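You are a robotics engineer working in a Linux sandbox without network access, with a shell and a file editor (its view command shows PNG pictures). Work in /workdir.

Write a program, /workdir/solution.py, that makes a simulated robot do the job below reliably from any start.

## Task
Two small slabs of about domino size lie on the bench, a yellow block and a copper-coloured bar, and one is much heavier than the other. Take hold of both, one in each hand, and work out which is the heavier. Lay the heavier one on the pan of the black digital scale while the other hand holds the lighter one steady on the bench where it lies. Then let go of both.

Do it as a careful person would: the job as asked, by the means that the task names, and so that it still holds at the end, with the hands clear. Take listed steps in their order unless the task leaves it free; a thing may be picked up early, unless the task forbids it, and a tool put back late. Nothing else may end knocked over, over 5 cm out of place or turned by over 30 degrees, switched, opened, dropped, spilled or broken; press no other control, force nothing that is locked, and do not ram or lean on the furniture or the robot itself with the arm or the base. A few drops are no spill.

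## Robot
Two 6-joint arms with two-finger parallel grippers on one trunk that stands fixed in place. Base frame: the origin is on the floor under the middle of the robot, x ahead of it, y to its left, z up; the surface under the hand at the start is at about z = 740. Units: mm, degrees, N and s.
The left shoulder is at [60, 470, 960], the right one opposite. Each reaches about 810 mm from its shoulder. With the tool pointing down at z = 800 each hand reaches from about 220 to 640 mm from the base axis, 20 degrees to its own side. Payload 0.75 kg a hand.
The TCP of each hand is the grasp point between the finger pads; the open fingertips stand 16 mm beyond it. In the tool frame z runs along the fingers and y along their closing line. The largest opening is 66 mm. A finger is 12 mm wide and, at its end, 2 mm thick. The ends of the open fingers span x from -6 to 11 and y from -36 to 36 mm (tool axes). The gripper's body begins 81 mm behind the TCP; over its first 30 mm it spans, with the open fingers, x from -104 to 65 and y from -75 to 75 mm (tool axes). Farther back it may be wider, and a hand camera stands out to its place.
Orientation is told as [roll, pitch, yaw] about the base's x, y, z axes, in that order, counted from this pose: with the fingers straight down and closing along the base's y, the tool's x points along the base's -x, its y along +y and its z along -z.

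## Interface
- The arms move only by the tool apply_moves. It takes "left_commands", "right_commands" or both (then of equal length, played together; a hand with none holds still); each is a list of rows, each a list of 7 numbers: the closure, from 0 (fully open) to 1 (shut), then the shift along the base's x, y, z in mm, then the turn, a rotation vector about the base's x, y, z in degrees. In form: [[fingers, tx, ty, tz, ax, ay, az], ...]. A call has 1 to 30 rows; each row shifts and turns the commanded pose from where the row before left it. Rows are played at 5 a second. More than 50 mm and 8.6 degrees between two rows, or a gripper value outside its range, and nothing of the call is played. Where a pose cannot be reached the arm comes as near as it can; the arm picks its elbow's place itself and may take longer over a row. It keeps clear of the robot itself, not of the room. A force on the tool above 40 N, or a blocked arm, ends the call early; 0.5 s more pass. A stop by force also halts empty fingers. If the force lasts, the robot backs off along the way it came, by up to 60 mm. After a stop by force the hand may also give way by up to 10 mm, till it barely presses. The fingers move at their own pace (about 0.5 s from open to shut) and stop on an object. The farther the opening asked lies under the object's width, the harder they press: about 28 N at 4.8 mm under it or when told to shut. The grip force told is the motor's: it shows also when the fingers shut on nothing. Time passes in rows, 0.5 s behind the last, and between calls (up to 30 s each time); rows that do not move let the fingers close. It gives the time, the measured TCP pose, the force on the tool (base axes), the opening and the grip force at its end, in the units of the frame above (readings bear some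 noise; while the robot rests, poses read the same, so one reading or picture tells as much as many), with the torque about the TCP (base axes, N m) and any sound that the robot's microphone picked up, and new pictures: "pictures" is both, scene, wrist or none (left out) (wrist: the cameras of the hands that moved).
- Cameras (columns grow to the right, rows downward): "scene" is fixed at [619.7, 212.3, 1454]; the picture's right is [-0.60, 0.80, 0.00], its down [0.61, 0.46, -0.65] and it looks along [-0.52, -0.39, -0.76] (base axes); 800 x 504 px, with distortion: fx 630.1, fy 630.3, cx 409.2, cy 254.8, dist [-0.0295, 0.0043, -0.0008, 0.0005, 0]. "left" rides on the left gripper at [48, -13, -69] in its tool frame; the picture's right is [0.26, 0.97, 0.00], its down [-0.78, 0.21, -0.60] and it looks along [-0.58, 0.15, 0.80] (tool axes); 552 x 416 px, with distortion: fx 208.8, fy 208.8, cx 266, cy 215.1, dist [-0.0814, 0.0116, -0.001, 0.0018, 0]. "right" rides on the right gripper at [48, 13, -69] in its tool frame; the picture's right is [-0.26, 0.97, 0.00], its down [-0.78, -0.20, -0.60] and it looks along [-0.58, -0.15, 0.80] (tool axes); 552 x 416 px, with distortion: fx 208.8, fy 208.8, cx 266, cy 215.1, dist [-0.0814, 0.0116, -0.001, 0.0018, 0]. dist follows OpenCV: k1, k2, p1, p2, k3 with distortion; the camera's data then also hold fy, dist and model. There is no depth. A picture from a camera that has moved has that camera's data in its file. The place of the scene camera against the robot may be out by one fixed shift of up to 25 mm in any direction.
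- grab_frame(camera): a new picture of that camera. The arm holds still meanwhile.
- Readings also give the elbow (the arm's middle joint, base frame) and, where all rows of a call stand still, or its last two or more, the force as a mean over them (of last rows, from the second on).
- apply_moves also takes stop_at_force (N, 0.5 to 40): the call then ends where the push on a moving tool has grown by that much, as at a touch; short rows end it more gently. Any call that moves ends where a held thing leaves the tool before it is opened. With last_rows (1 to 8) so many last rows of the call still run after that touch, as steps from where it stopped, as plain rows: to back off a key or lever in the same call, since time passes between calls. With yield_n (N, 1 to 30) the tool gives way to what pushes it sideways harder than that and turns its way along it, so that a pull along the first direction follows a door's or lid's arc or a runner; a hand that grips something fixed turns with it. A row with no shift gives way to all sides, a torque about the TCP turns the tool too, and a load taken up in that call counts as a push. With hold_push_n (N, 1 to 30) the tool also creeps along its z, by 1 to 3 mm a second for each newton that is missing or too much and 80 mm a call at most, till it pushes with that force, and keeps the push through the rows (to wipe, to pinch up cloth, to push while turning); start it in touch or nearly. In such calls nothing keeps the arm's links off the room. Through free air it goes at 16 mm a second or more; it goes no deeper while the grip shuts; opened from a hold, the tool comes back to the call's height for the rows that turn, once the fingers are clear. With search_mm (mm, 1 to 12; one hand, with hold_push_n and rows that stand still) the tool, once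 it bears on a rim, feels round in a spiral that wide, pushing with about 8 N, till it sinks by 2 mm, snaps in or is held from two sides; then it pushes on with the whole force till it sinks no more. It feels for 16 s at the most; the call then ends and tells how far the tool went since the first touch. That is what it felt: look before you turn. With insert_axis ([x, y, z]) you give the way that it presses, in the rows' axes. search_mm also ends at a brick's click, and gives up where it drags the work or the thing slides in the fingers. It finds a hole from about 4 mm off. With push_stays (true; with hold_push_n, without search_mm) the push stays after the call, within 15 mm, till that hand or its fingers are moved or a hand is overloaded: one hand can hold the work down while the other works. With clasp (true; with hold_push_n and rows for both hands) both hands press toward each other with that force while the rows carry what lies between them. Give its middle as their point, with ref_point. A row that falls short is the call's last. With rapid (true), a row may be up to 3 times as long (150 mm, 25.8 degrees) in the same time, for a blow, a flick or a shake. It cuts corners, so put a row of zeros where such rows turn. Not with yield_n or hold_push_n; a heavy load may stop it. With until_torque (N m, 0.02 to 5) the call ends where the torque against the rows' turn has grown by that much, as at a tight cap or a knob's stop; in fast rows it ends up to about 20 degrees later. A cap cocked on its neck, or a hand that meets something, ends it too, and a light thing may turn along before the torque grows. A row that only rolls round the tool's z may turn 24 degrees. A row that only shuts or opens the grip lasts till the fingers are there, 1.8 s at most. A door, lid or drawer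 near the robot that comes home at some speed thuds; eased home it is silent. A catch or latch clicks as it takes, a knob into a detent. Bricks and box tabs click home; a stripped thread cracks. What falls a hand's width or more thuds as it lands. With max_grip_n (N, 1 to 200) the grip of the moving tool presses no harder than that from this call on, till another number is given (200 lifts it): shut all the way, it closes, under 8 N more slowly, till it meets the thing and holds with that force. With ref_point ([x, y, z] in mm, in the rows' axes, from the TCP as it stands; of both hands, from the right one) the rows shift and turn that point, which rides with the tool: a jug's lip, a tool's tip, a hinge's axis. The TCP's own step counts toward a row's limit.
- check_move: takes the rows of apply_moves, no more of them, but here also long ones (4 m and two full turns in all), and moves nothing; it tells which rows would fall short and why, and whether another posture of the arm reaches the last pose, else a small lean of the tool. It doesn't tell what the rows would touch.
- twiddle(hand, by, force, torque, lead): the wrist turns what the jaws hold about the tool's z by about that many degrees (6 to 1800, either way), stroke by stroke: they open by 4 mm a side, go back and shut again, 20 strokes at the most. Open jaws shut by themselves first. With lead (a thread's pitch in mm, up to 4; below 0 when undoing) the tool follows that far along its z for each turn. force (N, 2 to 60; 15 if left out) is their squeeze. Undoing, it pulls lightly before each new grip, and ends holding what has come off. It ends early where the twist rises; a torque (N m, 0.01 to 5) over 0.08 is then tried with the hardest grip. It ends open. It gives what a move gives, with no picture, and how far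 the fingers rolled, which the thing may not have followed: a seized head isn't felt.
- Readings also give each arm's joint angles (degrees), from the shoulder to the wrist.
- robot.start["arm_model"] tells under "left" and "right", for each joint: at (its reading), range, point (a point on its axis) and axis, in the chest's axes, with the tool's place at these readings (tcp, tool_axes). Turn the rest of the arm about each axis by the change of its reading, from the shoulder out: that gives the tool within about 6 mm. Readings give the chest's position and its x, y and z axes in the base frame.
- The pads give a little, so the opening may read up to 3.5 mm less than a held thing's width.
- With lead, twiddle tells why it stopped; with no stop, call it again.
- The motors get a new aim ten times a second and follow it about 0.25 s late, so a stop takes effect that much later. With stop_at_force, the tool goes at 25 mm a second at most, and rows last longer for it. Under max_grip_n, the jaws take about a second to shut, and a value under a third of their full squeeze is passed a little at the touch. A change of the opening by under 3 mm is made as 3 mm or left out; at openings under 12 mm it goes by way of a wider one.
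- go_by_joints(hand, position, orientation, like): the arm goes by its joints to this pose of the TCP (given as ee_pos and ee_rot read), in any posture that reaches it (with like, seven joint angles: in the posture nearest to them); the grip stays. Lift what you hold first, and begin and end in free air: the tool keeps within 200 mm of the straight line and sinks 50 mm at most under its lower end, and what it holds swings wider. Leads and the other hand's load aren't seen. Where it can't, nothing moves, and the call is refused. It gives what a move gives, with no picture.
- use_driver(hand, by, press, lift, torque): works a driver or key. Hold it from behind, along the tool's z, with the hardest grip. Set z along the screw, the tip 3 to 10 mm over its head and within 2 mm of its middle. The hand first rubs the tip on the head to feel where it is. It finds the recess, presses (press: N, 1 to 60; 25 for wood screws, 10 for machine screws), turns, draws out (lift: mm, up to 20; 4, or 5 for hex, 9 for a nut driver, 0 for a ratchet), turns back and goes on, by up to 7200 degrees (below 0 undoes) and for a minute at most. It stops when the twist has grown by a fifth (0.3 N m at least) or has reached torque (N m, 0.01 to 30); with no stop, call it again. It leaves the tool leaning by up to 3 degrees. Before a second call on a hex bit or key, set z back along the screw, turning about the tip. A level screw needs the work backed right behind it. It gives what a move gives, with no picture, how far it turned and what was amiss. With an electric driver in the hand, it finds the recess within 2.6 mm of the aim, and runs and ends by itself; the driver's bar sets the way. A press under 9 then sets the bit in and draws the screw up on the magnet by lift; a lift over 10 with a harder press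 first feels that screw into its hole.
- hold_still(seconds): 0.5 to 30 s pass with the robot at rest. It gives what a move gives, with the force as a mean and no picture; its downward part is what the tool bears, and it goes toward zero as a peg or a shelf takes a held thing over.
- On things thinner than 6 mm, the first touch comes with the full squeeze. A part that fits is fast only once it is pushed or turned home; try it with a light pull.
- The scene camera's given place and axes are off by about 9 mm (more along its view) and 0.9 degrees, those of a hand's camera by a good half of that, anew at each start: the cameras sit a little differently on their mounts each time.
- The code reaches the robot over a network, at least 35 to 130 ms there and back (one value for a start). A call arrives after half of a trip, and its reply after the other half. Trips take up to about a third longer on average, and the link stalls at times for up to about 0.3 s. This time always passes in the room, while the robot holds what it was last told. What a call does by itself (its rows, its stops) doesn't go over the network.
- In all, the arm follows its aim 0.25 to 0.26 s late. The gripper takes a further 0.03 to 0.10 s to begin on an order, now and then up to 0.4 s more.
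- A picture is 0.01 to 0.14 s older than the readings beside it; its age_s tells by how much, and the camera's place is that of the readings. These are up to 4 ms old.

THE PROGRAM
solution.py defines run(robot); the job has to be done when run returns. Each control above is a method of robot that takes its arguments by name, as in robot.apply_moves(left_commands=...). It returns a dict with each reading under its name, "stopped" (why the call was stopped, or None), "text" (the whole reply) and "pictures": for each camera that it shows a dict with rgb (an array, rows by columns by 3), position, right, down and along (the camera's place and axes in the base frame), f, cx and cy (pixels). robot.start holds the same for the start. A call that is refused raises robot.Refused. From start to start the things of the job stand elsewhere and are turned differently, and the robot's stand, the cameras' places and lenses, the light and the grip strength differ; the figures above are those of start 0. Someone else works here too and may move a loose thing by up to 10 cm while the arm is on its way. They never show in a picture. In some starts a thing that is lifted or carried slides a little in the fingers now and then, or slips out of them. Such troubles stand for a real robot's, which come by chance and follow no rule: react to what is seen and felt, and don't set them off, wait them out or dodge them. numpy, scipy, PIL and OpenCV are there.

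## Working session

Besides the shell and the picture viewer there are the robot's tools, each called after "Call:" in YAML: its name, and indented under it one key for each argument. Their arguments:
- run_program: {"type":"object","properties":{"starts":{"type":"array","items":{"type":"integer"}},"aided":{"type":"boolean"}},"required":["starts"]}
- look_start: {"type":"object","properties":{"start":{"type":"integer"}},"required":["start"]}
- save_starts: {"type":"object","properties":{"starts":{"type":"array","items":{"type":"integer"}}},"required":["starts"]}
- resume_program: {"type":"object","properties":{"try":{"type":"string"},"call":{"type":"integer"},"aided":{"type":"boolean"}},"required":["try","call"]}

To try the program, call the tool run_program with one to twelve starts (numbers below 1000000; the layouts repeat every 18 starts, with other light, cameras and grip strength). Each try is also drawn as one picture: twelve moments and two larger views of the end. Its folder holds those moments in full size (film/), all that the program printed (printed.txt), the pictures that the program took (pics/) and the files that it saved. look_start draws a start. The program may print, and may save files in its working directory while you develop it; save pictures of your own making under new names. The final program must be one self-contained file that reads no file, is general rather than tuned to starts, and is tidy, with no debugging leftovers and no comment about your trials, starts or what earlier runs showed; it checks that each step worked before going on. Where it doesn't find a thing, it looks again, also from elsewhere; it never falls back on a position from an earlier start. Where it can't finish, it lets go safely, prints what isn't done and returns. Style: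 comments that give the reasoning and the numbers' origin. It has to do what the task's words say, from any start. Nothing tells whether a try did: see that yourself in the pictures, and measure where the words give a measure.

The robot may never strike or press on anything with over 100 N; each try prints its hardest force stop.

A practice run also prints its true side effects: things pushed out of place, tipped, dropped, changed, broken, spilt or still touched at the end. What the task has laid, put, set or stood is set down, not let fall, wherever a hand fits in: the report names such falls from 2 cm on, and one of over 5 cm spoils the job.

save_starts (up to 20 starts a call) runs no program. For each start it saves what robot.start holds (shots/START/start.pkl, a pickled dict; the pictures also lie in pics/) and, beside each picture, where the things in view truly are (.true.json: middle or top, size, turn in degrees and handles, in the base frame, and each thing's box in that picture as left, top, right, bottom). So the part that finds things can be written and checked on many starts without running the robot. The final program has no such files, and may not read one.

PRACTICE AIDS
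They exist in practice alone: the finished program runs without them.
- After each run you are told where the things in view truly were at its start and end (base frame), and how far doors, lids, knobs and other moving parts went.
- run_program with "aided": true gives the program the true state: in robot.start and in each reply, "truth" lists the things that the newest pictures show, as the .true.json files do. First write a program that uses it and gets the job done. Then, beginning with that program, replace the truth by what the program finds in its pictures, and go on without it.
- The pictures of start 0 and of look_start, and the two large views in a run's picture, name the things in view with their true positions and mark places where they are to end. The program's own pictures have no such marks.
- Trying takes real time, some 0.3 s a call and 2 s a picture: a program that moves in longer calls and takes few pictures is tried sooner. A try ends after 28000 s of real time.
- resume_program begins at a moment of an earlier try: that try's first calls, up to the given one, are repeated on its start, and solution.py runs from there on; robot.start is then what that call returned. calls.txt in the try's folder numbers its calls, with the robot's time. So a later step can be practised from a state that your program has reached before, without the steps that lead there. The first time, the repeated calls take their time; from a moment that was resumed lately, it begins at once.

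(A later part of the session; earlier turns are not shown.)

Call:
run_program:
  starts: [504,505,506,507,508,509,510,511,512]

```text
start 504: the program ran to its end; ended at 284 s after 264 calls; force stops 0; side effects: none; picture: runs/026_start504/film.png
truly, at the start (base frame, mm): beeswax block middle [348.0, 80.0, 747.0], turned -139.0 degrees; copper ingot middle [275.0, -339.0, 744.0], turned 16.0 degrees; kitchen scale pan top [408.0, -106.0, 758.0], turned -90.0 degrees; kitchen scale middle [390.0, -106.0, 749.0], turned -90.0 degrees; kitchen scale tare button middle [304.0, -161.0, 759.0], slid to -0.0 (shut 0.0, open 2.0); water bottle middle [588.0, -443.0, 899.0], turned 90.0 degrees; long plastic wrapper middle [605.0, -263.0, 743.0], its own corners [[644.0, -413.0, 746.0], [588.0, -110.0, 740.0], [563.0, -114.0, 742.0], [619.0, -416.0, 740.0]], 100% lying open; red and yellow snack bag middle [663.0, -81.0, 753.0]; brass filigree ornament middle [647.0, -240.0, 749.0], turned 82.0 degrees; flat file middle [678.0, -386.0, 748.0], turned 90.0 degrees; striped tissue pack middle [743.0, -9.0, 768.0]; desk lamp middle [609.0, 384.0, 968.0], turned 90.0 degrees
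truly, at the end (base frame, mm): beeswax block middle [350.0, 78.0, 747.0], turned -139.0 degrees; copper ingot middle [410.0, -99.0, 762.0], turned -15.0 degrees; kitchen scale pan top [408.0, -106.0, 758.0], turned -90.0 degrees; kitchen scale tare button middle [304.0, -161.0, 759.0], slid to -0.0 (shut 0.0, open 2.0); lid middle [588.0, -443.0, 1053.0], turned 90.0 degrees; water bottle middle [588.0, -443.0, 899.0], turned 90.0 degrees; kitchen scale middle [390.0, -106.0, 749.0], turned -90.0 degrees; long plastic wrapper middle [605.0, -263.0, 743.0], its own corners [[644.0, -413.0, 746.0], [588.0, -110.0, 740.0], [563.0, -114.0, 742.0], [619.0, -416.0, 740.0]], 100% lying open; brass filigree ornament middle [647.0, -240.0, 749.0], turned 82.0 degrees
truly, parts that move: kitchen scale tare button slides from 0 (shut) to 2 (open) mm: -0 at the start, -0 to -0 on the way, -0 at the end; desk lamp switch slides from 0 (shut) to 2 (open) mm: -0 at the start, -0 to -0 on the way, -0 at the end
copper bar: it is no longer seen where it lay
hefted: copper bar 0.30 N, yellow block -0.55 N
done: the copper bar lies on the scale

start 505: the program ran to its end; ended at 295 s after 297 calls; force stops 0; side effects: none; picture: runs/026_start505/film.png
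truly, at the start (base frame, mm): beeswax block middle [243.0, 238.0, 747.0], turned 45.0 degrees; copper ingot middle [246.0, -234.0, 744.0], turned 3.0 degrees; kitchen scale pan top [408.0, 35.0, 758.0], turned -90.0 degrees; kitchen scale tare button middle [304.0, -20.0, 759.0], slid to -0.0 (shut 0.0, open 2.0); kitchen scale middle [390.0, 35.0, 749.0], turned -90.0 degrees; long plastic wrapper middle [605.0, -213.0, 743.0], its own corners [[644.0, -362.0, 746.0], [588.0, -59.0, 740.0], [563.0, -63.0, 742.0], [620.0, -366.0, 740.0]], 100% lying open; water bottle middle [588.0, -393.0, 899.0], turned 90.0 degrees; brass filigree ornament middle [647.0, -190.0, 749.0], turned 82.0 degrees; red and yellow snack bag middle [663.0, -31.0, 753.0]
truly, at the end (base frame, mm): beeswax block middle [241.0, 239.0, 747.0], turned 46.0 degrees; copper ingot middle [407.0, 40.0, 762.0], turned -110.0 degrees; kitchen scale pan top [408.0, 35.0, 758.0], turned -90.0 degrees; lid middle [588.0, -393.0, 1053.0], turned 90.0 degrees; water bottle middle [588.0, -393.0, 899.0], turned 90.0 degrees; kitchen scale tare button middle [304.0, -20.0, 759.0], slid to -0.0 (shut 0.0, open 2.0); kitchen scale middle [390.0, 35.0, 749.0], turned -90.0 degrees; long plastic wrapper middle [605.0, -213.0, 743.0], its own corners [[644.0, -362.0, 746.0], [588.0, -59.0, 740.0], [563.0, -63.0, 742.0], [620.0, -366.0, 740.0]], 100% lying open
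truly, parts that move: kitchen scale tare button slides from 0 (shut) to 2 (open) mm: -0 at the start, -0 to -0 on the way, -0 at the end
hefted: copper bar 0.72 N, yellow block 0.08 N
copper bar: the right hand lost what it held
done: the copper bar lies on the scale

start 506: the program ran to its end; ended at 262 s after 265 calls; force stops 0; side effects: none; picture: runs/026_start506/film.png
truly, at the start (base frame, mm): beeswax block middle [315.0, 163.0, 747.0], turned 71.0 degrees; copper ingot middle [406.0, -228.0, 744.0], turned 2.0 degrees; kitchen scale pan top [433.0, -100.0, 758.0], turned -90.0 degrees; kitchen scale tare button middle [329.0, -155.0, 759.0], slid to -0.0 (shut 0.0, open 2.0); kitchen scale middle [415.0, -100.0, 749.0], turned -90.0 degrees; water bottle middle [688.0, -493.0, 899.0], turned 90.0 degrees; long plastic wrapper middle [705.0, -313.0, 743.0], its own corners [[744.0, -463.0, 746.0], [688.0, -160.0, 740.0], [663.0, -164.0, 742.0], [719.0, -466.0, 740.0]], 100% lying open; brass filigree ornament middle [747.0, -290.0, 749.0], turned 82.0 degrees; flat file middle [778.0, -436.0, 748.0], turned 90.0 degrees; desk lamp middle [634.0, 390.0, 968.0], turned 90.0 degrees; red and yellow snack bag middle [763.0, -131.0, 753.0]
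truly, at the end (base frame, mm): beeswax block middle [317.0, 161.0, 747.0], turned 71.0 degrees; copper ingot middle [430.0, -98.0, 762.0], turned -57.0 degrees; kitchen scale pan top [433.0, -100.0, 758.0], turned -90.0 degrees; kitchen scale tare button middle [329.0, -155.0, 759.0], slid to -0.0 (shut 0.0, open 2.0); kitchen scale middle [415.0, -100.0, 749.0], turned -90.0 degrees; lid middle [688.0, -493.0, 1053.0], turned 90.0 degrees; water bottle middle [688.0, -493.0, 899.0], turned 90.0 degrees
truly, parts that move: kitchen scale tare button slides from 0 (shut) to 2 (open) mm: -0 at the start, -0 to -0 on the way, -0 at the end; desk lamp switch slides from 0 (shut) to 2 (open) mm: -0 at the start, -0 to -0 on the way, -0 at the end
hefted: copper bar 0.79 N, yellow block 0.05 N
done: the copper bar lies on the scale

start 507: the program ran to its end; ended at 349 s after 380 calls; force stops 0; side effects: none; picture: runs/026_start507/film.png
truly, at the start (base frame, mm): beeswax block middle [353.0, 304.0, 747.0], turned 68.0 degrees; copper ingot middle [372.0, -92.0, 744.0], turned 163.0 degrees; kitchen scale pan top [458.0, 31.0, 758.0], turned -90.0 degrees; kitchen scale tare button middle [354.0, -24.0, 759.0], slid to -0.0 (shut 0.0, open 2.0); kitchen scale middle [440.0, 31.0, 749.0], turned -90.0 degrees; desk lamp middle [659.0, 521.0, 968.0], turned 90.0 degrees; desk lamp switch middle [587.0, 568.0, 762.0], slid to -0.0 (shut 0.0, open 2.0); long plastic wrapper middle [655.0, -213.0, 743.0], its own corners [[694.0, -363.0, 746.0], [638.0, -60.0, 740.0], [613.0, -64.0, 742.0], [669.0, -366.0, 740.0]], 100% lying open; steel parts cup middle [770.0, 351.0, 758.0], turned 90.0 degrees; red and yellow snack bag middle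 [713.0, -31.0, 753.0]; brass filigree ornament middle [697.0, -190.0, 749.0], turned 82.0 degrees; water bottle middle [638.0, -393.0, 899.0], turned 90.0 degrees
truly, at the end (base frame, mm): beeswax block middle [351.0, 305.0, 747.0], turned 68.0 degrees; copper ingot middle [424.0, 8.0, 762.0], turned -126.0 degrees; kitchen scale pan top [458.0, 31.0, 758.0], turned -90.0 degrees; water bottle middle [638.0, -393.0, 899.0], turned 90.0 degrees; desk lamp middle [659.0, 521.0, 968.0], turned 90.0 degrees; kitchen scale tare button middle [354.0, -24.0, 759.0], slid to -0.0 (shut 0.0, open 2.0); kitchen scale middle [440.0, 31.0, 749.0], turned -90.0 degrees; desk lamp switch middle [587.0, 568.0, 762.0], slid to -0.0 (shut 0.0, open 2.0)
truly, parts that move: kitchen scale tare button slides from 0 (shut) to 2 (open) mm: -0 at the start, -0 to -0 on the way, -0 at the end; desk lamp switch slides from 0 (shut) to 2 (open) mm: -0 at the start, -0 to -0 on the way, -0 at the end
hefted: copper bar 0.84 N, yellow block 0.41 N
copper bar: the right hand lost what it held
done: the copper bar lies on the scale

start 508: the program ran to its end; ended at 277 s after 295 calls; force stops 0; side effects: none; picture: runs/026_start508/film.png
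truly, at the start (base frame, mm): beeswax block middle [405.0, 246.0, 747.0], turned 109.0 degrees; copper ingot middle [310.0, -253.0, 744.0], turned -78.0 degrees; kitchen scale pan top [488.0, -50.0, 758.0], turned -90.0 degrees; kitchen scale tare button middle [384.0, -105.0, 759.0], slid to -0.0 (shut 0.0, open 2.0); kitchen scale middle [470.0, -50.0, 749.0], turned -90.0 degrees
truly, at the end (base frame, mm): beeswax block middle [406.0, 245.0, 747.0], turned 109.0 degrees; copper ingot middle [460.0, -74.0, 762.0], turned -115.0 degrees; kitchen scale pan top [488.0, -50.0, 758.0], turned -90.0 degrees; kitchen scale tare button middle [384.0, -105.0, 759.0], slid to -0.0 (shut 0.0, open 2.0); desk lamp middle [689.0, 440.0, 968.0], turned 90.0 degrees; kitchen scale middle [470.0, -50.0, 749.0], turned -90.0 degrees
truly, parts that move: kitchen scale tare button slides from 0 (shut) to 2 (open) mm: -0 at the start, -0 to -0 on the way, -0 at the end; desk lamp switch slides from 0 (shut) to 2 (open) mm: -0 at the start, -0 to -0 on the way, -0 at the end
copper bar: it is no longer seen where it lay
hefted: copper bar 0.66 N, yellow block -0.26 N
done: the copper bar lies on the scale

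start 509: the program ran to its end; ended at 488 s after 525 calls; force stops 0; side effects: none; picture: runs/026_start509/film.png
truly, at the start (base frame, mm): beeswax block middle [358.0, 94.0, 747.0], turned 88.0 degrees; copper ingot middle [297.0, -305.0, 744.0], turned 61.0 degrees; kitchen scale pan top [408.0, -153.0, 758.0], turned -90.0 degrees; kitchen scale tare button middle [304.0, -208.0, 759.0], slid to -0.0 (shut 0.0, open 2.0); water bottle middle [588.0, -393.0, 899.0], turned 90.0 degrees; kitchen scale middle [390.0, -153.0, 749.0], turned -90.0 degrees; lid middle [588.0, -393.0, 1053.0], turned 90.0 degrees; long plastic wrapper middle [605.0, -213.0, 743.0], its own corners [[644.0, -363.0, 746.0], [588.0, -60.0, 740.0], [563.0, -64.0, 742.0], [619.0, -366.0, 740.0]], 100% lying open; brass filigree ornament middle [647.0, -190.0, 749.0], turned 82.0 degrees; flat file middle [678.0, -336.0, 748.0], turned 90.0 degrees; black pin vice middle [670.0, -429.0, 752.0], turned 90.0 degrees; part stripped red wire middle [744.0, -386.0, 742.0], turned 90.0 degrees; thick copper wire middle [751.0, -358.0, 742.0], turned 90.0 degrees; borax bag middle [729.0, -176.0, 745.0]
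truly, at the end (base frame, mm): beeswax block middle [360.0, 94.0, 747.0], turned 86.0 degrees; copper ingot middle [419.0, -140.0, 762.0], turned -19.0 degrees; kitchen scale pan top [408.0, -153.0, 758.0], turned -90.0 degrees; kitchen scale tare button middle [304.0, -208.0, 759.0], slid to -0.0 (shut 0.0, open 2.0); lid middle [588.0, -393.0, 1053.0], turned 90.0 degrees; desk lamp middle [609.0, 337.0, 968.0], turned 90.0 degrees; water bottle middle [588.0, -393.0, 899.0], turned 90.0 degrees; kitchen scale middle [390.0, -153.0, 749.0], turned -90.0 degrees; long plastic wrapper middle [605.0, -213.0, 743.0], its own corners [[644.0, -363.0, 746.0], [588.0, -60.0, 740.0], [563.0, -64.0, 742.0], [619.0, -366.0, 740.0]], 100% lying open
truly, parts that move: kitchen scale tare button slides from 0 (shut) to 2 (open) mm: -0 at the start, -0 to -0 on the way, -0 at the end; desk lamp switch slides from 0 (shut) to 2 (open) mm: -0 at the start, -0 to -0 on the way, -0 at the end
copper bar: it is no longer seen where it lay
copper bar: the fingers did not meet the surface (z = 745)
yellow block: it has slid down in the fingers
hefted: copper bar 0.83 N, yellow block 0.26 N
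copper bar: the right hand lost what it held
done: the copper bar lies on the scale

start 510: the program ran to its end; ended at 237 s after 244 calls; force stops 0; side effects: none; picture: runs/026_start510/film.png
truly, at the start (base frame, mm): beeswax block middle [300.0, 241.0, 747.0], turned 96.0 degrees; copper ingot middle [365.0, -192.0, 744.0], turned 79.0 degrees; kitchen scale pan top [390.0, 0.0, 758.0], turned -90.0 degrees; kitchen scale tare button middle [286.0, -55.0, 759.0], slid to -0.0 (shut 0.0, open 2.0); kitchen scale middle [372.0, 0.0, 749.0], turned -90.0 degrees; long plastic wrapper middle [655.0, -213.0, 743.0], its own corners [[694.0, -363.0, 746.0], [638.0, -60.0, 740.0], [613.0, -64.0, 742.0], [669.0, -366.0, 740.0]], 100% lying open; desk lamp middle [591.0, 490.0, 968.0], turned 90.0 degrees; steel parts cup middle [702.0, 320.0, 758.0], turned 90.0 degrees; brass filigree ornament middle [697.0, -190.0, 749.0], turned 82.0 degrees; water bottle middle [638.0, -393.0, 899.0], turned 90.0 degrees; red and yellow snack bag middle [713.0, -31.0, 753.0]; desk lamp switch middle [519.0, 537.0, 762.0], slid to -0.0 (shut 0.0, open 2.0); flat file middle [728.0, -336.0, 748.0], turned 90.0 degrees; striped tissue pack middle [793.0, 41.0, 768.0]; borax bag middle [779.0, -176.0, 745.0]; crumpled tissue middle [799.0, -111.0, 745.0], its own corners [[820.0, -172.0, 740.0], [860.0, -108.0, 750.0], [781.0, -51.0, 742.0], [736.0, -109.0, 740.0]], 92% lying open
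truly, at the end (base frame, mm): beeswax block middle [297.0, 241.0, 747.0], turned 96.0 degrees; copper ingot middle [398.0, 11.0, 762.0], turned 65.0 degrees; kitchen scale pan top [390.0, 0.0, 758.0], turned -90.0 degrees; lid middle [638.0, -393.0, 1053.0], turned 90.0 degrees; kitchen scale tare button middle [286.0, -55.0, 759.0], slid to -0.0 (shut 0.0, open 2.0); water bottle middle [638.0, -393.0, 899.0], turned 90.0 degrees; kitchen scale middle [372.0, 0.0, 749.0], turned -90.0 degrees
truly, parts that move: kitchen scale tare button slides from 0 (shut) to 2 (open) mm: -0 at the start, -0 to -0 on the way, -0 at the end; desk lamp switch slides from 0 (shut) to 2 (open) mm: -0 at the start, -0 to -0 on the way, -0 at the end
hefted: copper bar 0.56 N, yellow block -0.38 N
done: the copper bar lies on the scale

start 511: the program ran to its end; ended at 301 s after 285 calls; force stops 0; side effects: none; picture: runs/026_start511/film.png
truly, at the start (base frame, mm): beeswax block middle [399.0, 5.0, 747.0], turned 53.0 degrees; copper ingot middle [279.0, -321.0, 744.0], turned 30.0 degrees; kitchen scale pan top [408.0, -122.0, 758.0], turned -90.0 degrees; lid middle [588.0, -393.0, 1053.0], turned 90.0 degrees; kitchen scale middle [390.0, -122.0, 749.0], turned -90.0 degrees; kitchen scale tare button middle [304.0, -177.0, 759.0], slid to -0.0 (shut 0.0, open 2.0); water bottle middle [588.0, -393.0, 899.0], turned 90.0 degrees; long plastic wrapper middle [605.0, -213.0, 743.0], its own corners [[644.0, -363.0, 746.0], [588.0, -60.0, 740.0], [563.0, -64.0, 742.0], [619.0, -366.0, 740.0]], 100% lying open; brass filigree ornament middle [647.0, -190.0, 749.0], turned 82.0 degrees; black pin vice middle [670.0, -429.0, 752.0], turned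 90.0 degrees; flat file middle [678.0, -336.0, 748.0], turned 90.0 degrees; red and yellow snack bag middle [663.0, -31.0, 753.0]; part stripped red wire middle [744.0, -386.0, 742.0], turned 90.0 degrees
truly, at the end (base frame, mm): beeswax block middle [399.0, 6.0, 747.0], turned 53.0 degrees; copper ingot middle [405.0, -153.0, 762.0], turned -56.0 degrees; kitchen scale pan top [408.0, -122.0, 758.0], turned -90.0 degrees; lid middle [588.0, -393.0, 1053.0], turned 90.0 degrees; kitchen scale tare button middle [304.0, -177.0, 759.0], slid to -0.0 (shut 0.0, open 2.0); desk lamp middle [609.0, 368.0, 968.0], turned 90.0 degrees; water bottle middle [588.0, -393.0, 899.0], turned 90.0 degrees; kitchen scale middle [390.0, -122.0, 749.0], turned -90.0 degrees; long plastic wrapper middle [605.0, -213.0, 743.0], its own corners [[644.0, -363.0, 746.0], [588.0, -60.0, 740.0], [563.0, -64.0, 742.0], [619.0, -366.0, 740.0]], 100% lying open
truly, parts that move: kitchen scale tare button slides from 0 (shut) to 2 (open) mm: -0 at the start, -0 to -0 on the way, -0 at the end; desk lamp switch slides from 0 (shut) to 2 (open) mm: -0 at the start, -0 to -0 on the way, -0 at the end
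hefted: copper bar 0.55 N, yellow block 0.19 N
done: the copper bar lies on the scale

start 512: the program ran to its end; ended at 264 s after 256 calls; force stops 0; side effects: none; picture: runs/026_start512/film.png
truly, at the start (base frame, mm): beeswax block middle [301.0, 179.0, 747.0], turned 145.0 degrees; copper ingot middle [297.0, -227.0, 744.0], turned 51.0 degrees; kitchen scale pan top [458.0, -42.0, 758.0], turned -90.0 degrees; kitchen scale tare button middle [354.0, -97.0, 759.0], slid to -0.0 (shut 0.0, open 2.0); kitchen scale middle [440.0, -42.0, 749.0], turned -90.0 degrees; water bottle middle [638.0, -343.0, 899.0], turned 90.0 degrees; long plastic wrapper middle [655.0, -163.0, 743.0], its own corners [[694.0, -312.0, 746.0], [638.0, -9.0, 740.0], [613.0, -13.0, 742.0], [669.0, -316.0, 740.0]], 100% lying open; brass filigree ornament middle [697.0, -140.0, 749.0], turned 82.0 degrees; red and yellow snack bag middle [713.0, 19.0, 753.0]; desk lamp middle [659.0, 448.0, 968.0], turned 90.0 degrees; flat file middle [728.0, -286.0, 748.0], turned 90.0 degrees; striped tissue pack middle [793.0, 91.0, 768.0]; steel parts cup middle [770.0, 278.0, 758.0], turned 90.0 degrees; black pin vice middle [720.0, -379.0, 752.0], turned 90.0 degrees
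truly, at the end (base frame, mm): beeswax block middle [300.0, 179.0, 747.0], turned 146.0 degrees; copper ingot middle [430.0, -64.0, 762.0], turned 49.0 degrees; kitchen scale pan top [458.0, -42.0, 758.0], turned -90.0 degrees; lid middle [638.0, -343.0, 1053.0], turned 90.0 degrees; kitchen scale tare button middle [354.0, -97.0, 759.0], slid to -0.0 (shut 0.0, open 2.0); water bottle middle [638.0, -343.0, 899.0], turned 90.0 degrees; desk lamp middle [659.0, 448.0, 968.0], turned 90.0 degrees; kitchen scale middle [440.0, -42.0, 749.0], turned -90.0 degrees
truly, parts that move: kitchen scale tare button slides from 0 (shut) to 2 (open) mm: -0 at the start, -0 to -0 on the way, -0 at the end; desk lamp switch slides from 0 (shut) to 2 (open) mm: -0 at the start, -0 to -0 on the way, -0 at the end
hefted: copper bar 0.56 N, yellow block 0.10 N
done: the copper bar lies on the scale
```

Call:
run_program:
  starts: [513,514,515,516,517,518,519,520,521]

```text
start 513: the program ran to its end; ended at 266 s after 267 calls; force stops 0; side effects: none; picture: runs/027_start513/film.png
truly, at the start (base frame, mm): beeswax block middle [460.0, 216.0, 747.0], turned 54.0 degrees; copper ingot middle [334.0, -89.0, 744.0], turned -32.0 degrees; kitchen scale pan top [508.0, 46.0, 758.0], turned -90.0 degrees; kitchen scale tare button middle [404.0, -9.0, 759.0], slid to -0.0 (shut 0.0, open 2.0); kitchen scale middle [490.0, 46.0, 749.0], turned -90.0 degrees; desk lamp middle [709.0, 536.0, 968.0], turned 90.0 degrees; desk lamp switch middle [637.0, 583.0, 762.0], slid to -0.0 (shut 0.0, open 2.0); long plastic wrapper middle [705.0, -213.0, 743.0], its own corners [[744.0, -362.0, 746.0], [688.0, -59.0, 740.0], [663.0, -63.0, 742.0], [720.0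, -366.0, 740.0]], 100% lying open
truly, at the end (base frame, mm): beeswax block middle [458.0, 218.0, 747.0], turned 55.0 degrees; copper ingot middle [481.0, 27.0, 762.0], turned 51.0 degrees; kitchen scale pan top [508.0, 46.0, 758.0], turned -90.0 degrees; lid middle [688.0, -393.0, 1053.0], turned 90.0 degrees; water bottle middle [688.0, -393.0, 899.0], turned 90.0 degrees; kitchen scale tare button middle [404.0, -9.0, 759.0], slid to -0.0 (shut 0.0, open 2.0); kitchen scale middle [490.0, 46.0, 749.0], turned -90.0 degrees; desk lamp middle [709.0, 536.0, 968.0], turned 90.0 degrees
truly, parts that move: kitchen scale tare button slides from 0 (shut) to 2 (open) mm: -0 at the start, -0 to -0 on the way, -0 at the end; desk lamp switch slides from 0 (shut) to 2 (open) mm: -0 at the start, -0 to -0 on the way, -0 at the end
hefted: copper bar 0.87 N, yellow block 0.19 N
done: the copper bar lies on the scale

start 514: the program ran to its end; ended at 231 s after 244 calls; force stops 0; side effects: none; picture: runs/027_start514/film.png
truly, at the start (base frame, mm): beeswax block middle [297.0, 134.0, 747.0], turned 16.0 degrees; copper ingot middle [407.0, -282.0, 744.0], turned 29.0 degrees; kitchen scale pan top [408.0, -35.0, 758.0], turned -90.0 degrees; kitchen scale tare button middle [304.0, -90.0, 759.0], slid to -0.0 (shut 0.0, open 2.0); kitchen scale middle [390.0, -35.0, 749.0], turned -90.0 degrees; water bottle middle [588.0, -393.0, 899.0], turned 90.0 degrees; long plastic wrapper middle [605.0, -213.0, 743.0], its own corners [[644.0, -362.0, 746.0], [588.0, -59.0, 740.0], [563.0, -63.0, 742.0], [620.0, -366.0, 740.0]], 100% lying open; brass filigree ornament middle [647.0, -190.0, 749.0], turned 82.0 degrees; flat file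 middle [678.0, -336.0, 748.0], turned 90.0 degrees; red and yellow snack bag middle [663.0, -31.0, 753.0]
truly, at the end (base frame, mm): beeswax block middle [298.0, 132.0, 747.0], turned 17.0 degrees; copper ingot middle [410.0, -39.0, 762.0], turned 67.0 degrees; kitchen scale pan top [408.0, -35.0, 758.0], turned -90.0 degrees; lid middle [588.0, -393.0, 1053.0], turned 90.0 degrees; desk lamp middle [609.0, 455.0, 968.0], turned 90.0 degrees; water bottle middle [588.0, -393.0, 899.0], turned 90.0 degrees; kitchen scale tare button middle [304.0, -90.0, 759.0], slid to -0.0 (shut 0.0, open 2.0); kitchen scale middle [390.0, -35.0, 749.0], turned -90.0 degrees; long plastic wrapper middle [605.0, -213.0, 743.0], its own corners [[644.0, -362.0, 746.0], [588.0, -59.0, 740.0], [563.0, -63.0, 742.0], [620.0, -366.0, 740.0]], 100% lying open
truly, parts that move: kitchen scale tare button slides from 0 (shut) to 2 (open) mm: -0 at the start, -0 to -0 on the way, -0 at the end; desk lamp switch slides from 0 (shut) to 2 (open) mm: -0 at the start, -0 to -0 on the way, -0 at the end
hefted: copper bar 0.74 N, yellow block 0.20 N
done: the copper bar lies on the scale

start 515: the program ran to its end; ended at 231 s after 242 calls; force stops 0; side effects: none; picture: runs/027_start515/film.png
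truly, at the start (base frame, mm): beeswax block middle [469.0, 279.0, 747.0], turned -84.0 degrees; copper ingot middle [333.0, -135.0, 744.0], turned 41.0 degrees; kitchen scale pan top [424.0, 50.0, 758.0], turned -90.0 degrees; kitchen scale tare button middle [320.0, -5.0, 759.0], slid to -0.0 (shut 0.0, open 2.0); kitchen scale middle [406.0, 50.0, 749.0], turned -90.0 degrees; desk lamp middle [625.0, 540.0, 968.0], turned 90.0 degrees; steel parts cup middle [736.0, 370.0, 758.0], turned 90.0 degrees; desk lamp switch middle [553.0, 587.0, 762.0], slid to -0.0 (shut 0.0, open 2.0); long plastic wrapper middle [655.0, -163.0, 743.0], its own corners [[694.0, -313.0, 746.0], [638.0, -10.0, 740.0], [613.0, -14.0, 742.0], [669.0, -316.0, 740.0]], 100% lying open; water bottle middle [638.0, -343.0, 899.0], turned 90.0 degrees; brass filigree ornament middle [697.0, -140.0, 749.0], turned 82.0 degrees; red and yellow snack bag middle [713.0, 19.0, 753.0]; striped tissue pack middle [793.0, 91.0, 768.0]
truly, at the end (base frame, mm): beeswax block middle [469.0, 278.0, 747.0], turned -84.0 degrees; copper ingot middle [420.0, 27.0, 762.0], turned 57.0 degrees; kitchen scale pan top [424.0, 50.0, 758.0], turned -90.0 degrees; lid middle [638.0, -343.0, 1053.0], turned 90.0 degrees; water bottle middle [638.0, -343.0, 899.0], turned 90.0 degrees; desk lamp middle [625.0, 540.0, 968.0], turned 90.0 degrees; kitchen scale middle [406.0, 50.0, 749.0], turned -90.0 degrees; kitchen scale tare button middle [320.0, -5.0, 759.0], slid to -0.0 (shut 0.0, open 2.0); desk lamp switch middle [553.0, 587.0, 762.0], slid to -0.0 (shut 0.0, open 2.0)
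truly, parts that move: kitchen scale tare button slides from 0 (shut) to 2 (open) mm: -0 at the start, -0 to -0 on the way, -0 at the end; desk lamp switch slides from 0 (shut) to 2 (open) mm: -0 at the start, -0 to -0 on the way, -0 at the end; torch gas knob turns from 0 (shut) to 120 (open) degrees: 0 at the start, 0 to 0 on the way, 0 at the end
hefted: copper bar 0.85 N, yellow block 0.13 N
done: the copper bar lies on the scale

start 516: the program ran to its end; ended at 239 s after 244 calls; force stops 0; side effects: none; picture: runs/027_start516/film.png
truly, at the start (base frame, mm): beeswax block middle [374.0, 53.0, 747.0], turned -106.0 degrees; copper ingot middle [278.0, -245.0, 744.0], turned -104.0 degrees; kitchen scale pan top [408.0, -97.0, 758.0], turned -90.0 degrees; water bottle middle [588.0, -393.0, 899.0], turned 90.0 degrees; kitchen scale middle [390.0, -97.0, 749.0], turned -90.0 degrees; kitchen scale tare button middle [304.0, -152.0, 759.0], slid to -0.0 (shut 0.0, open 2.0); long plastic wrapper middle [605.0, -213.0, 743.0], its own corners [[644.0, -363.0, 746.0], [588.0, -60.0, 740.0], [563.0, -64.0, 742.0], [619.0, -366.0, 740.0]], 100% lying open; black pin vice middle [670.0, -429.0, 752.0], turned 90.0 degrees; red and yellow snack bag middle [663.0, -31.0, 753.0]; desk lamp middle [609.0, 393.0, 968.0], turned 90.0 degrees; flat file middle [678.0, -336.0, 748.0], turned 90.0 degrees; brass filigree ornament middle [647.0, -190.0, 749.0], turned 82.0 degrees; striped tissue pack middle [743.0, 41.0, 768.0]; steel parts cup middle [720.0, 223.0, 758.0], turned 90.0 degrees; part stripped red wire middle [744.0, -386.0, 742.0], turned 90.0 degrees; soldering tweezers leaf middle [698.0, -593.0, 745.0], turned to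 -0.0 degrees (shut 0.0, open 2.0)
truly, at the end (base frame, mm): beeswax block middle [375.0, 53.0, 747.0], turned -105.0 degrees; copper ingot middle [411.0, -123.0, 762.0], turned -28.0 degrees; kitchen scale pan top [408.0, -97.0, 758.0], turned -90.0 degrees; kitchen scale tare button middle [304.0, -152.0, 759.0], slid to -0.0 (shut 0.0, open 2.0); desk lamp middle [609.0, 393.0, 968.0], turned 90.0 degrees; water bottle middle [588.0, -393.0, 899.0], turned 90.0 degrees; kitchen scale middle [390.0, -97.0, 749.0], turned -90.0 degrees; long plastic wrapper middle [605.0, -213.0, 743.0], its own corners [[644.0, -363.0, 746.0], [588.0, -60.0, 740.0], [563.0, -64.0, 742.0], [619.0, -366.0, 740.0]], 100% lying open
truly, parts that move: kitchen scale tare button slides from 0 (shut) to 2 (open) mm: -0 at the start, -0 to -0 on the way, -0 at the end; soldering tweezers leaf turns from 0 (shut) to 2 (open) degrees: -0 at the start, -0 to -0 on the way, -0 at the end; desk lamp switch slides from 0 (shut) to 2 (open) mm: -0 at the start, -0 to -0 on the way, -0 at the end
hefted: copper bar 0.73 N, yellow block 0.03 N
done: the copper bar lies on the scale

start 517: the program ran to its end; ended at 304 s after 307 calls; force stops 0; side effects: none; picture: runs/027_start517/film.png
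truly, at the start (base frame, mm): beeswax block middle [430.0, 243.0, 747.0], turned -41.0 degrees; copper ingot middle [467.0, -184.0, 744.0], turned -77.0 degrees; kitchen scale pan top [459.0, 0.0, 758.0], turned -90.0 degrees; kitchen scale tare button middle [355.0, -55.0, 759.0], slid to -0.0 (shut 0.0, open 2.0); kitchen scale middle [441.0, 0.0, 749.0], turned -90.0 degrees; desk lamp middle [660.0, 490.0, 968.0], turned 90.0 degrees
truly, at the end (base frame, mm): beeswax block middle [433.0, 242.0, 747.0], turned -42.0 degrees; copper ingot middle [461.0, 6.0, 762.0], turned -128.0 degrees; kitchen scale pan top [459.0, 0.0, 758.0], turned -90.0 degrees; kitchen scale tare button middle [355.0, -55.0, 759.0], slid to -0.0 (shut 0.0, open 2.0); desk lamp middle [660.0, 490.0, 968.0], turned 90.0 degrees; kitchen scale middle [441.0, 0.0, 749.0], turned -90.0 degrees
truly, parts that move: kitchen scale tare button slides from 0 (shut) to 2 (open) mm: -0 at the start, -0 to -0 on the way, -0 at the end; desk lamp switch slides from 0 (shut) to 2 (open) mm: -0 at the start, -0 to -0 on the way, -0 at the end
copper bar: it is no longer seen where it lay
hefted: copper bar 0.55 N, yellow block 0.26 N
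done: the copper bar lies on the scale

start 518: the program ran to its end; ended at 293 s after 307 calls; force stops 0; side effects: none; picture: runs/027_start518/film.png
truly, at the start (base frame, mm): beeswax block middle [294.0, 127.0, 747.0], turned 107.0 degrees; copper ingot middle [292.0, -260.0, 744.0], turned -61.0 degrees; kitchen scale pan top [408.0, -34.0, 758.0], turned -90.0 degrees; water bottle middle [588.0, -393.0, 899.0], turned 90.0 degrees; kitchen scale tare button middle [304.0, -89.0, 759.0], slid to -0.0 (shut 0.0, open 2.0); kitchen scale middle [390.0, -34.0, 749.0], turned -90.0 degrees; long plastic wrapper middle [605.0, -213.0, 743.0], its own corners [[644.0, -363.0, 746.0], [588.0, -60.0, 740.0], [563.0, -64.0, 742.0], [619.0, -366.0, 740.0]], 100% lying open; brass filigree ornament middle [647.0, -190.0, 749.0], turned 82.0 degrees; flat file middle [678.0, -336.0, 748.0], turned 90.0 degrees; black pin vice middle [670.0, -429.0, 752.0], turned 90.0 degrees; borax bag middle [729.0, -176.0, 745.0]; part stripped red wire middle [744.0, -386.0, 742.0], turned 90.0 degrees; red and yellow snack bag middle [663.0, -31.0, 753.0]; rusty steel wire stub middle [754.0, -222.0, 741.0], turned 90.0 degrees; crumpled tissue middle [749.0, -111.0, 745.0], its own corners [[770.0, -172.0, 740.0], [810.0, -108.0, 750.0], [731.0, -51.0, 742.0], [686.0, -109.0, 740.0]], 92% lying open
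truly, at the end (base frame, mm): beeswax block middle [295.0, 125.0, 747.0], turned 105.0 degrees; copper ingot middle [418.0, -34.0, 762.0], turned 78.0 degrees; kitchen scale pan top [408.0, -34.0, 758.0], turned -90.0 degrees; water bottle middle [588.0, -393.0, 899.0], turned 90.0 degrees; desk lamp middle [609.0, 456.0, 968.0], turned 90.0 degrees; kitchen scale tare button middle [304.0, -89.0, 759.0], slid to -0.0 (shut 0.0, open 2.0); kitchen scale middle [390.0, -34.0, 749.0], turned -90.0 degrees; long plastic wrapper middle [605.0, -213.0, 743.0], its own corners [[644.0, -363.0, 746.0], [588.0, -60.0, 740.0], [563.0, -64.0, 742.0], [619.0, -366.0, 740.0]], 100% lying open
truly, parts that move: kitchen scale tare button slides from 0 (shut) to 2 (open) mm: -0 at the start, -0 to -0 on the way, -0 at the end; desk lamp switch slides from 0 (shut) to 2 (open) mm: -0 at the start, -0 to -0 on the way, -0 at the end
hefted: copper bar 0.71 N, yellow block 0.18 N
copper bar: the right hand lost what it held
done: the copper bar lies on the scale

start 519: the program ran to its end; ended at 269 s after 273 calls; force stops 0; side effects: none; picture: runs/027_start519/film.png
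truly, at the start (base frame, mm): beeswax block middle [377.0, 123.0, 747.0], turned 114.0 degrees; copper ingot middle [396.0, -262.0, 744.0], turned -25.0 degrees; kitchen scale pan top [481.0, -50.0, 758.0], turned -90.0 degrees; kitchen scale tare button middle [377.0, -105.0, 759.0], slid to -0.0 (shut 0.0, open 2.0); kitchen scale middle [463.0, -50.0, 749.0], turned -90.0 degrees; water bottle middle [738.0, -443.0, 899.0], turned 90.0 degrees
truly, at the end (base frame, mm): beeswax block middle [377.0, 122.0, 747.0], turned 113.0 degrees; copper ingot middle [484.0, -77.0, 762.0], turned 56.0 degrees; kitchen scale pan top [481.0, -50.0, 758.0], turned -90.0 degrees; kitchen scale tare button middle [377.0, -105.0, 759.0], slid to -0.0 (shut 0.0, open 2.0); desk lamp middle [682.0, 440.0, 968.0], turned 90.0 degrees; kitchen scale middle [463.0, -50.0, 749.0], turned -90.0 degrees
truly, parts that move: kitchen scale tare button slides from 0 (shut) to 2 (open) mm: -0 at the start, -0 to -0 on the way, -0 at the end; desk lamp switch slides from 0 (shut) to 2 (open) mm: -0 at the start, -0 to -0 on the way, -0 at the end
copper bar: it is no longer seen where it lay
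hefted: copper bar 0.69 N, yellow block 0.23 N
done: the copper bar lies on the scale

start 520: the program ran to its end; ended at 276 s after 267 calls; force stops 0; side effects: none; picture: runs/027_start520/film.png
truly, at the start (base frame, mm): beeswax block middle [283.0, 129.0, 747.0], turned 41.0 degrees; copper ingot middle [324.0, -113.0, 744.0], turned 30.0 degrees; kitchen scale pan top [458.0, 55.0, 758.0], turned -90.0 degrees; kitchen scale tare button middle [354.0, 0.0, 759.0], slid to -0.0 (shut 0.0, open 2.0); kitchen scale middle [440.0, 55.0, 749.0], turned -90.0 degrees; long plastic wrapper middle [655.0, -213.0, 743.0], its own corners [[694.0, -362.0, 746.0], [638.0, -59.0, 740.0], [613.0, -63.0, 742.0], [670.0, -366.0, 740.0]], 100% lying open; water bottle middle [638.0, -393.0, 899.0], turned 90.0 degrees; brass filigree ornament middle [697.0, -190.0, 749.0], turned 82.0 degrees; red and yellow snack bag middle [713.0, -31.0, 753.0]; flat file middle [728.0, -336.0, 748.0], turned 90.0 degrees; borax bag middle [779.0, -175.0, 745.0]
truly, at the end (base frame, mm): beeswax block middle [286.0, 127.0, 747.0], turned 43.0 degrees; copper ingot middle [455.0, 27.0, 762.0], turned 54.0 degrees; kitchen scale pan top [458.0, 55.0, 758.0], turned -90.0 degrees; lid middle [638.0, -393.0, 1053.0], turned 90.0 degrees; water bottle middle [638.0, -393.0, 899.0], turned 90.0 degrees; kitchen scale middle [440.0, 55.0, 749.0], turned -90.0 degrees; desk lamp middle [659.0, 545.0, 968.0], turned 90.0 degrees; kitchen scale tare button middle [354.0, 0.0, 759.0], slid to -0.0 (shut 0.0, open 2.0)
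truly, parts that move: kitchen scale tare button slides from 0 (shut) to 2 (open) mm: -0 at the start, -0 to -0 on the way, -0 at the end
hefted: copper bar 0.44 N, yellow block -0.64 N
done: the copper bar lies on the scale

start 521: the program ran to its end; ended at 237 s after 250 calls; force stops 0; side effects: none; picture: runs/027_start521/film.png
truly, at the start (base frame, mm): beeswax block middle [359.0, 209.0, 747.0], turned 180.0 degrees; copper ingot middle [334.0, -232.0, 744.0], turned -77.0 degrees; kitchen scale pan top [414.0, -50.0, 758.0], turned -90.0 degrees; kitchen scale tare button middle [310.0, -105.0, 759.0], slid to -0.0 (shut 0.0, open 2.0); kitchen scale middle [396.0, -50.0, 749.0], turned -90.0 degrees; desk lamp middle [615.0, 440.0, 968.0], turned 90.0 degrees
truly, at the end (base frame, mm): beeswax block middle [360.0, 211.0, 747.0], turned -180.0 degrees; copper ingot middle [422.0, -38.0, 762.0], turned -117.0 degrees; kitchen scale pan top [414.0, -50.0, 758.0], turned -90.0 degrees; desk lamp middle [615.0, 440.0, 968.0], turned 90.0 degrees; kitchen scale tare button middle [310.0, -105.0, 759.0], slid to -0.0 (shut 0.0, open 2.0); desk lamp switch middle [543.0, 487.0, 762.0], slid to -0.0 (shut 0.0, open 2.0); kitchen scale middle [396.0, -50.0, 749.0], turned -90.0 degrees
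truly, parts that move: kitchen scale tare button slides from 0 (shut) to 2 (open) mm: -0 at the start, -0 to -0 on the way, -0 at the end; desk lamp switch slides from 0 (shut) to 2 (open) mm: -0 at the start, -0 to -0 on the way, -0 at the end
hefted: copper bar 0.57 N, yellow block 0.08 N
done: the copper bar lies on the scale
```

View /workdir/runs/026_start509/film.png

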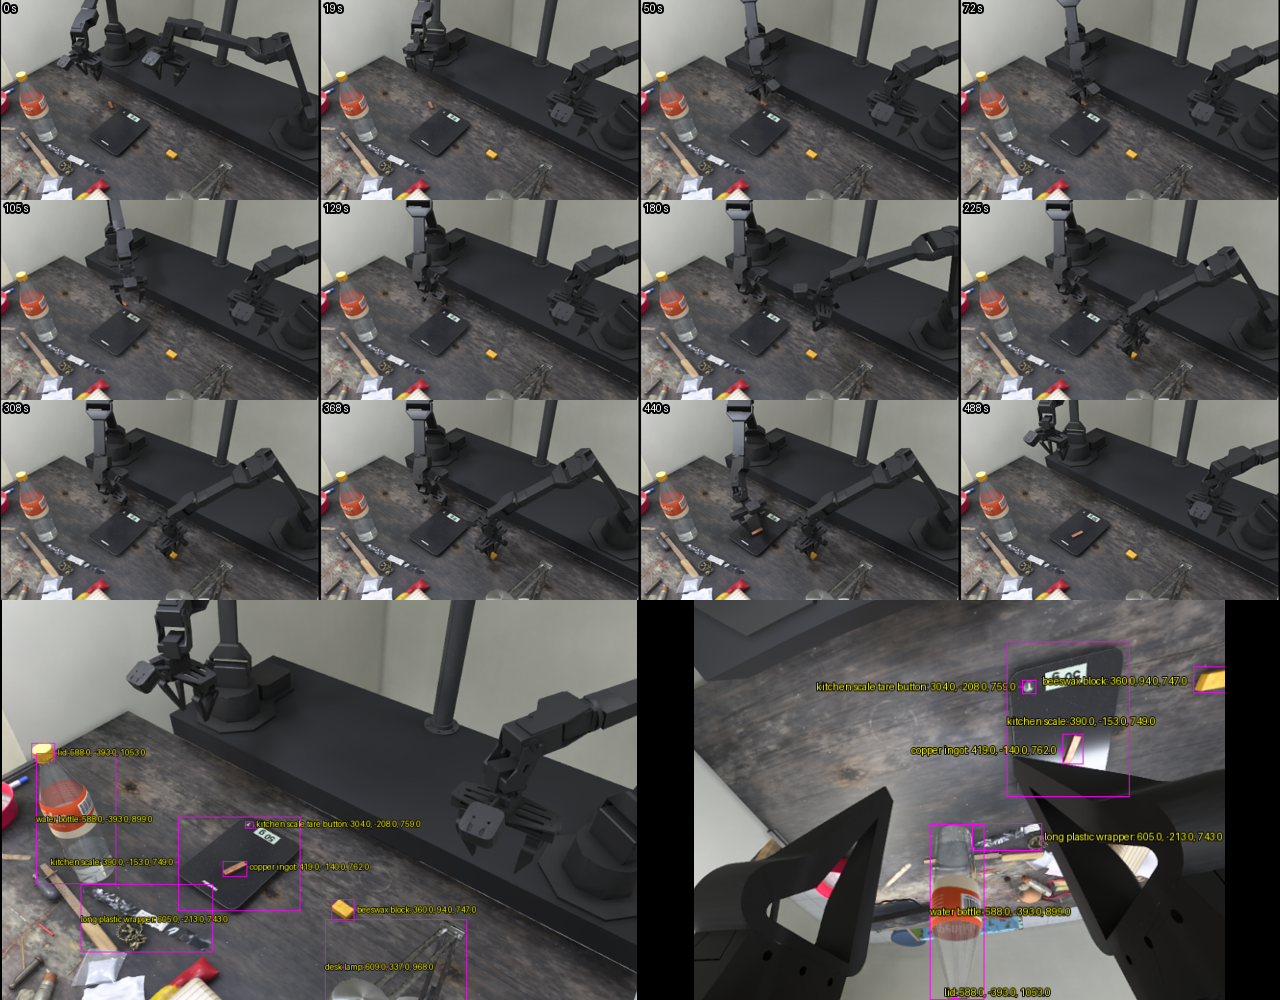

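```bash
cd /workdir && md5sum solution.py runs/026_start504/solution.py runs/027_start521/solution.py && grep -n "^import\|^from" solution.py && cat runs/02[67]_*/printed.txt | grep -v hefted | sed 's/(z.*//' | sort | uniq -c
```

```text
2282c9354ce35080fc3f7e21bd4833f3  solution.py
2282c9354ce35080fc3f7e21bd4833f3  runs/026_start504/solution.py
2282c9354ce35080fc3f7e21bd4833f3  runs/027_start521/solution.py
11:import itertools
13:import cv2
14:import numpy as np
15:from scipy.ndimage import map_coordinates
16:from scipy.spatial.transform import Rotation
      5 copper bar: it is no longer seen where it lay
      1 copper bar: the fingers did not meet the surface 
      4 copper bar: the right hand lost what it held
     18 done: the copper bar lies on the scale
      1 yellow block: it has slid down in the fingers
```

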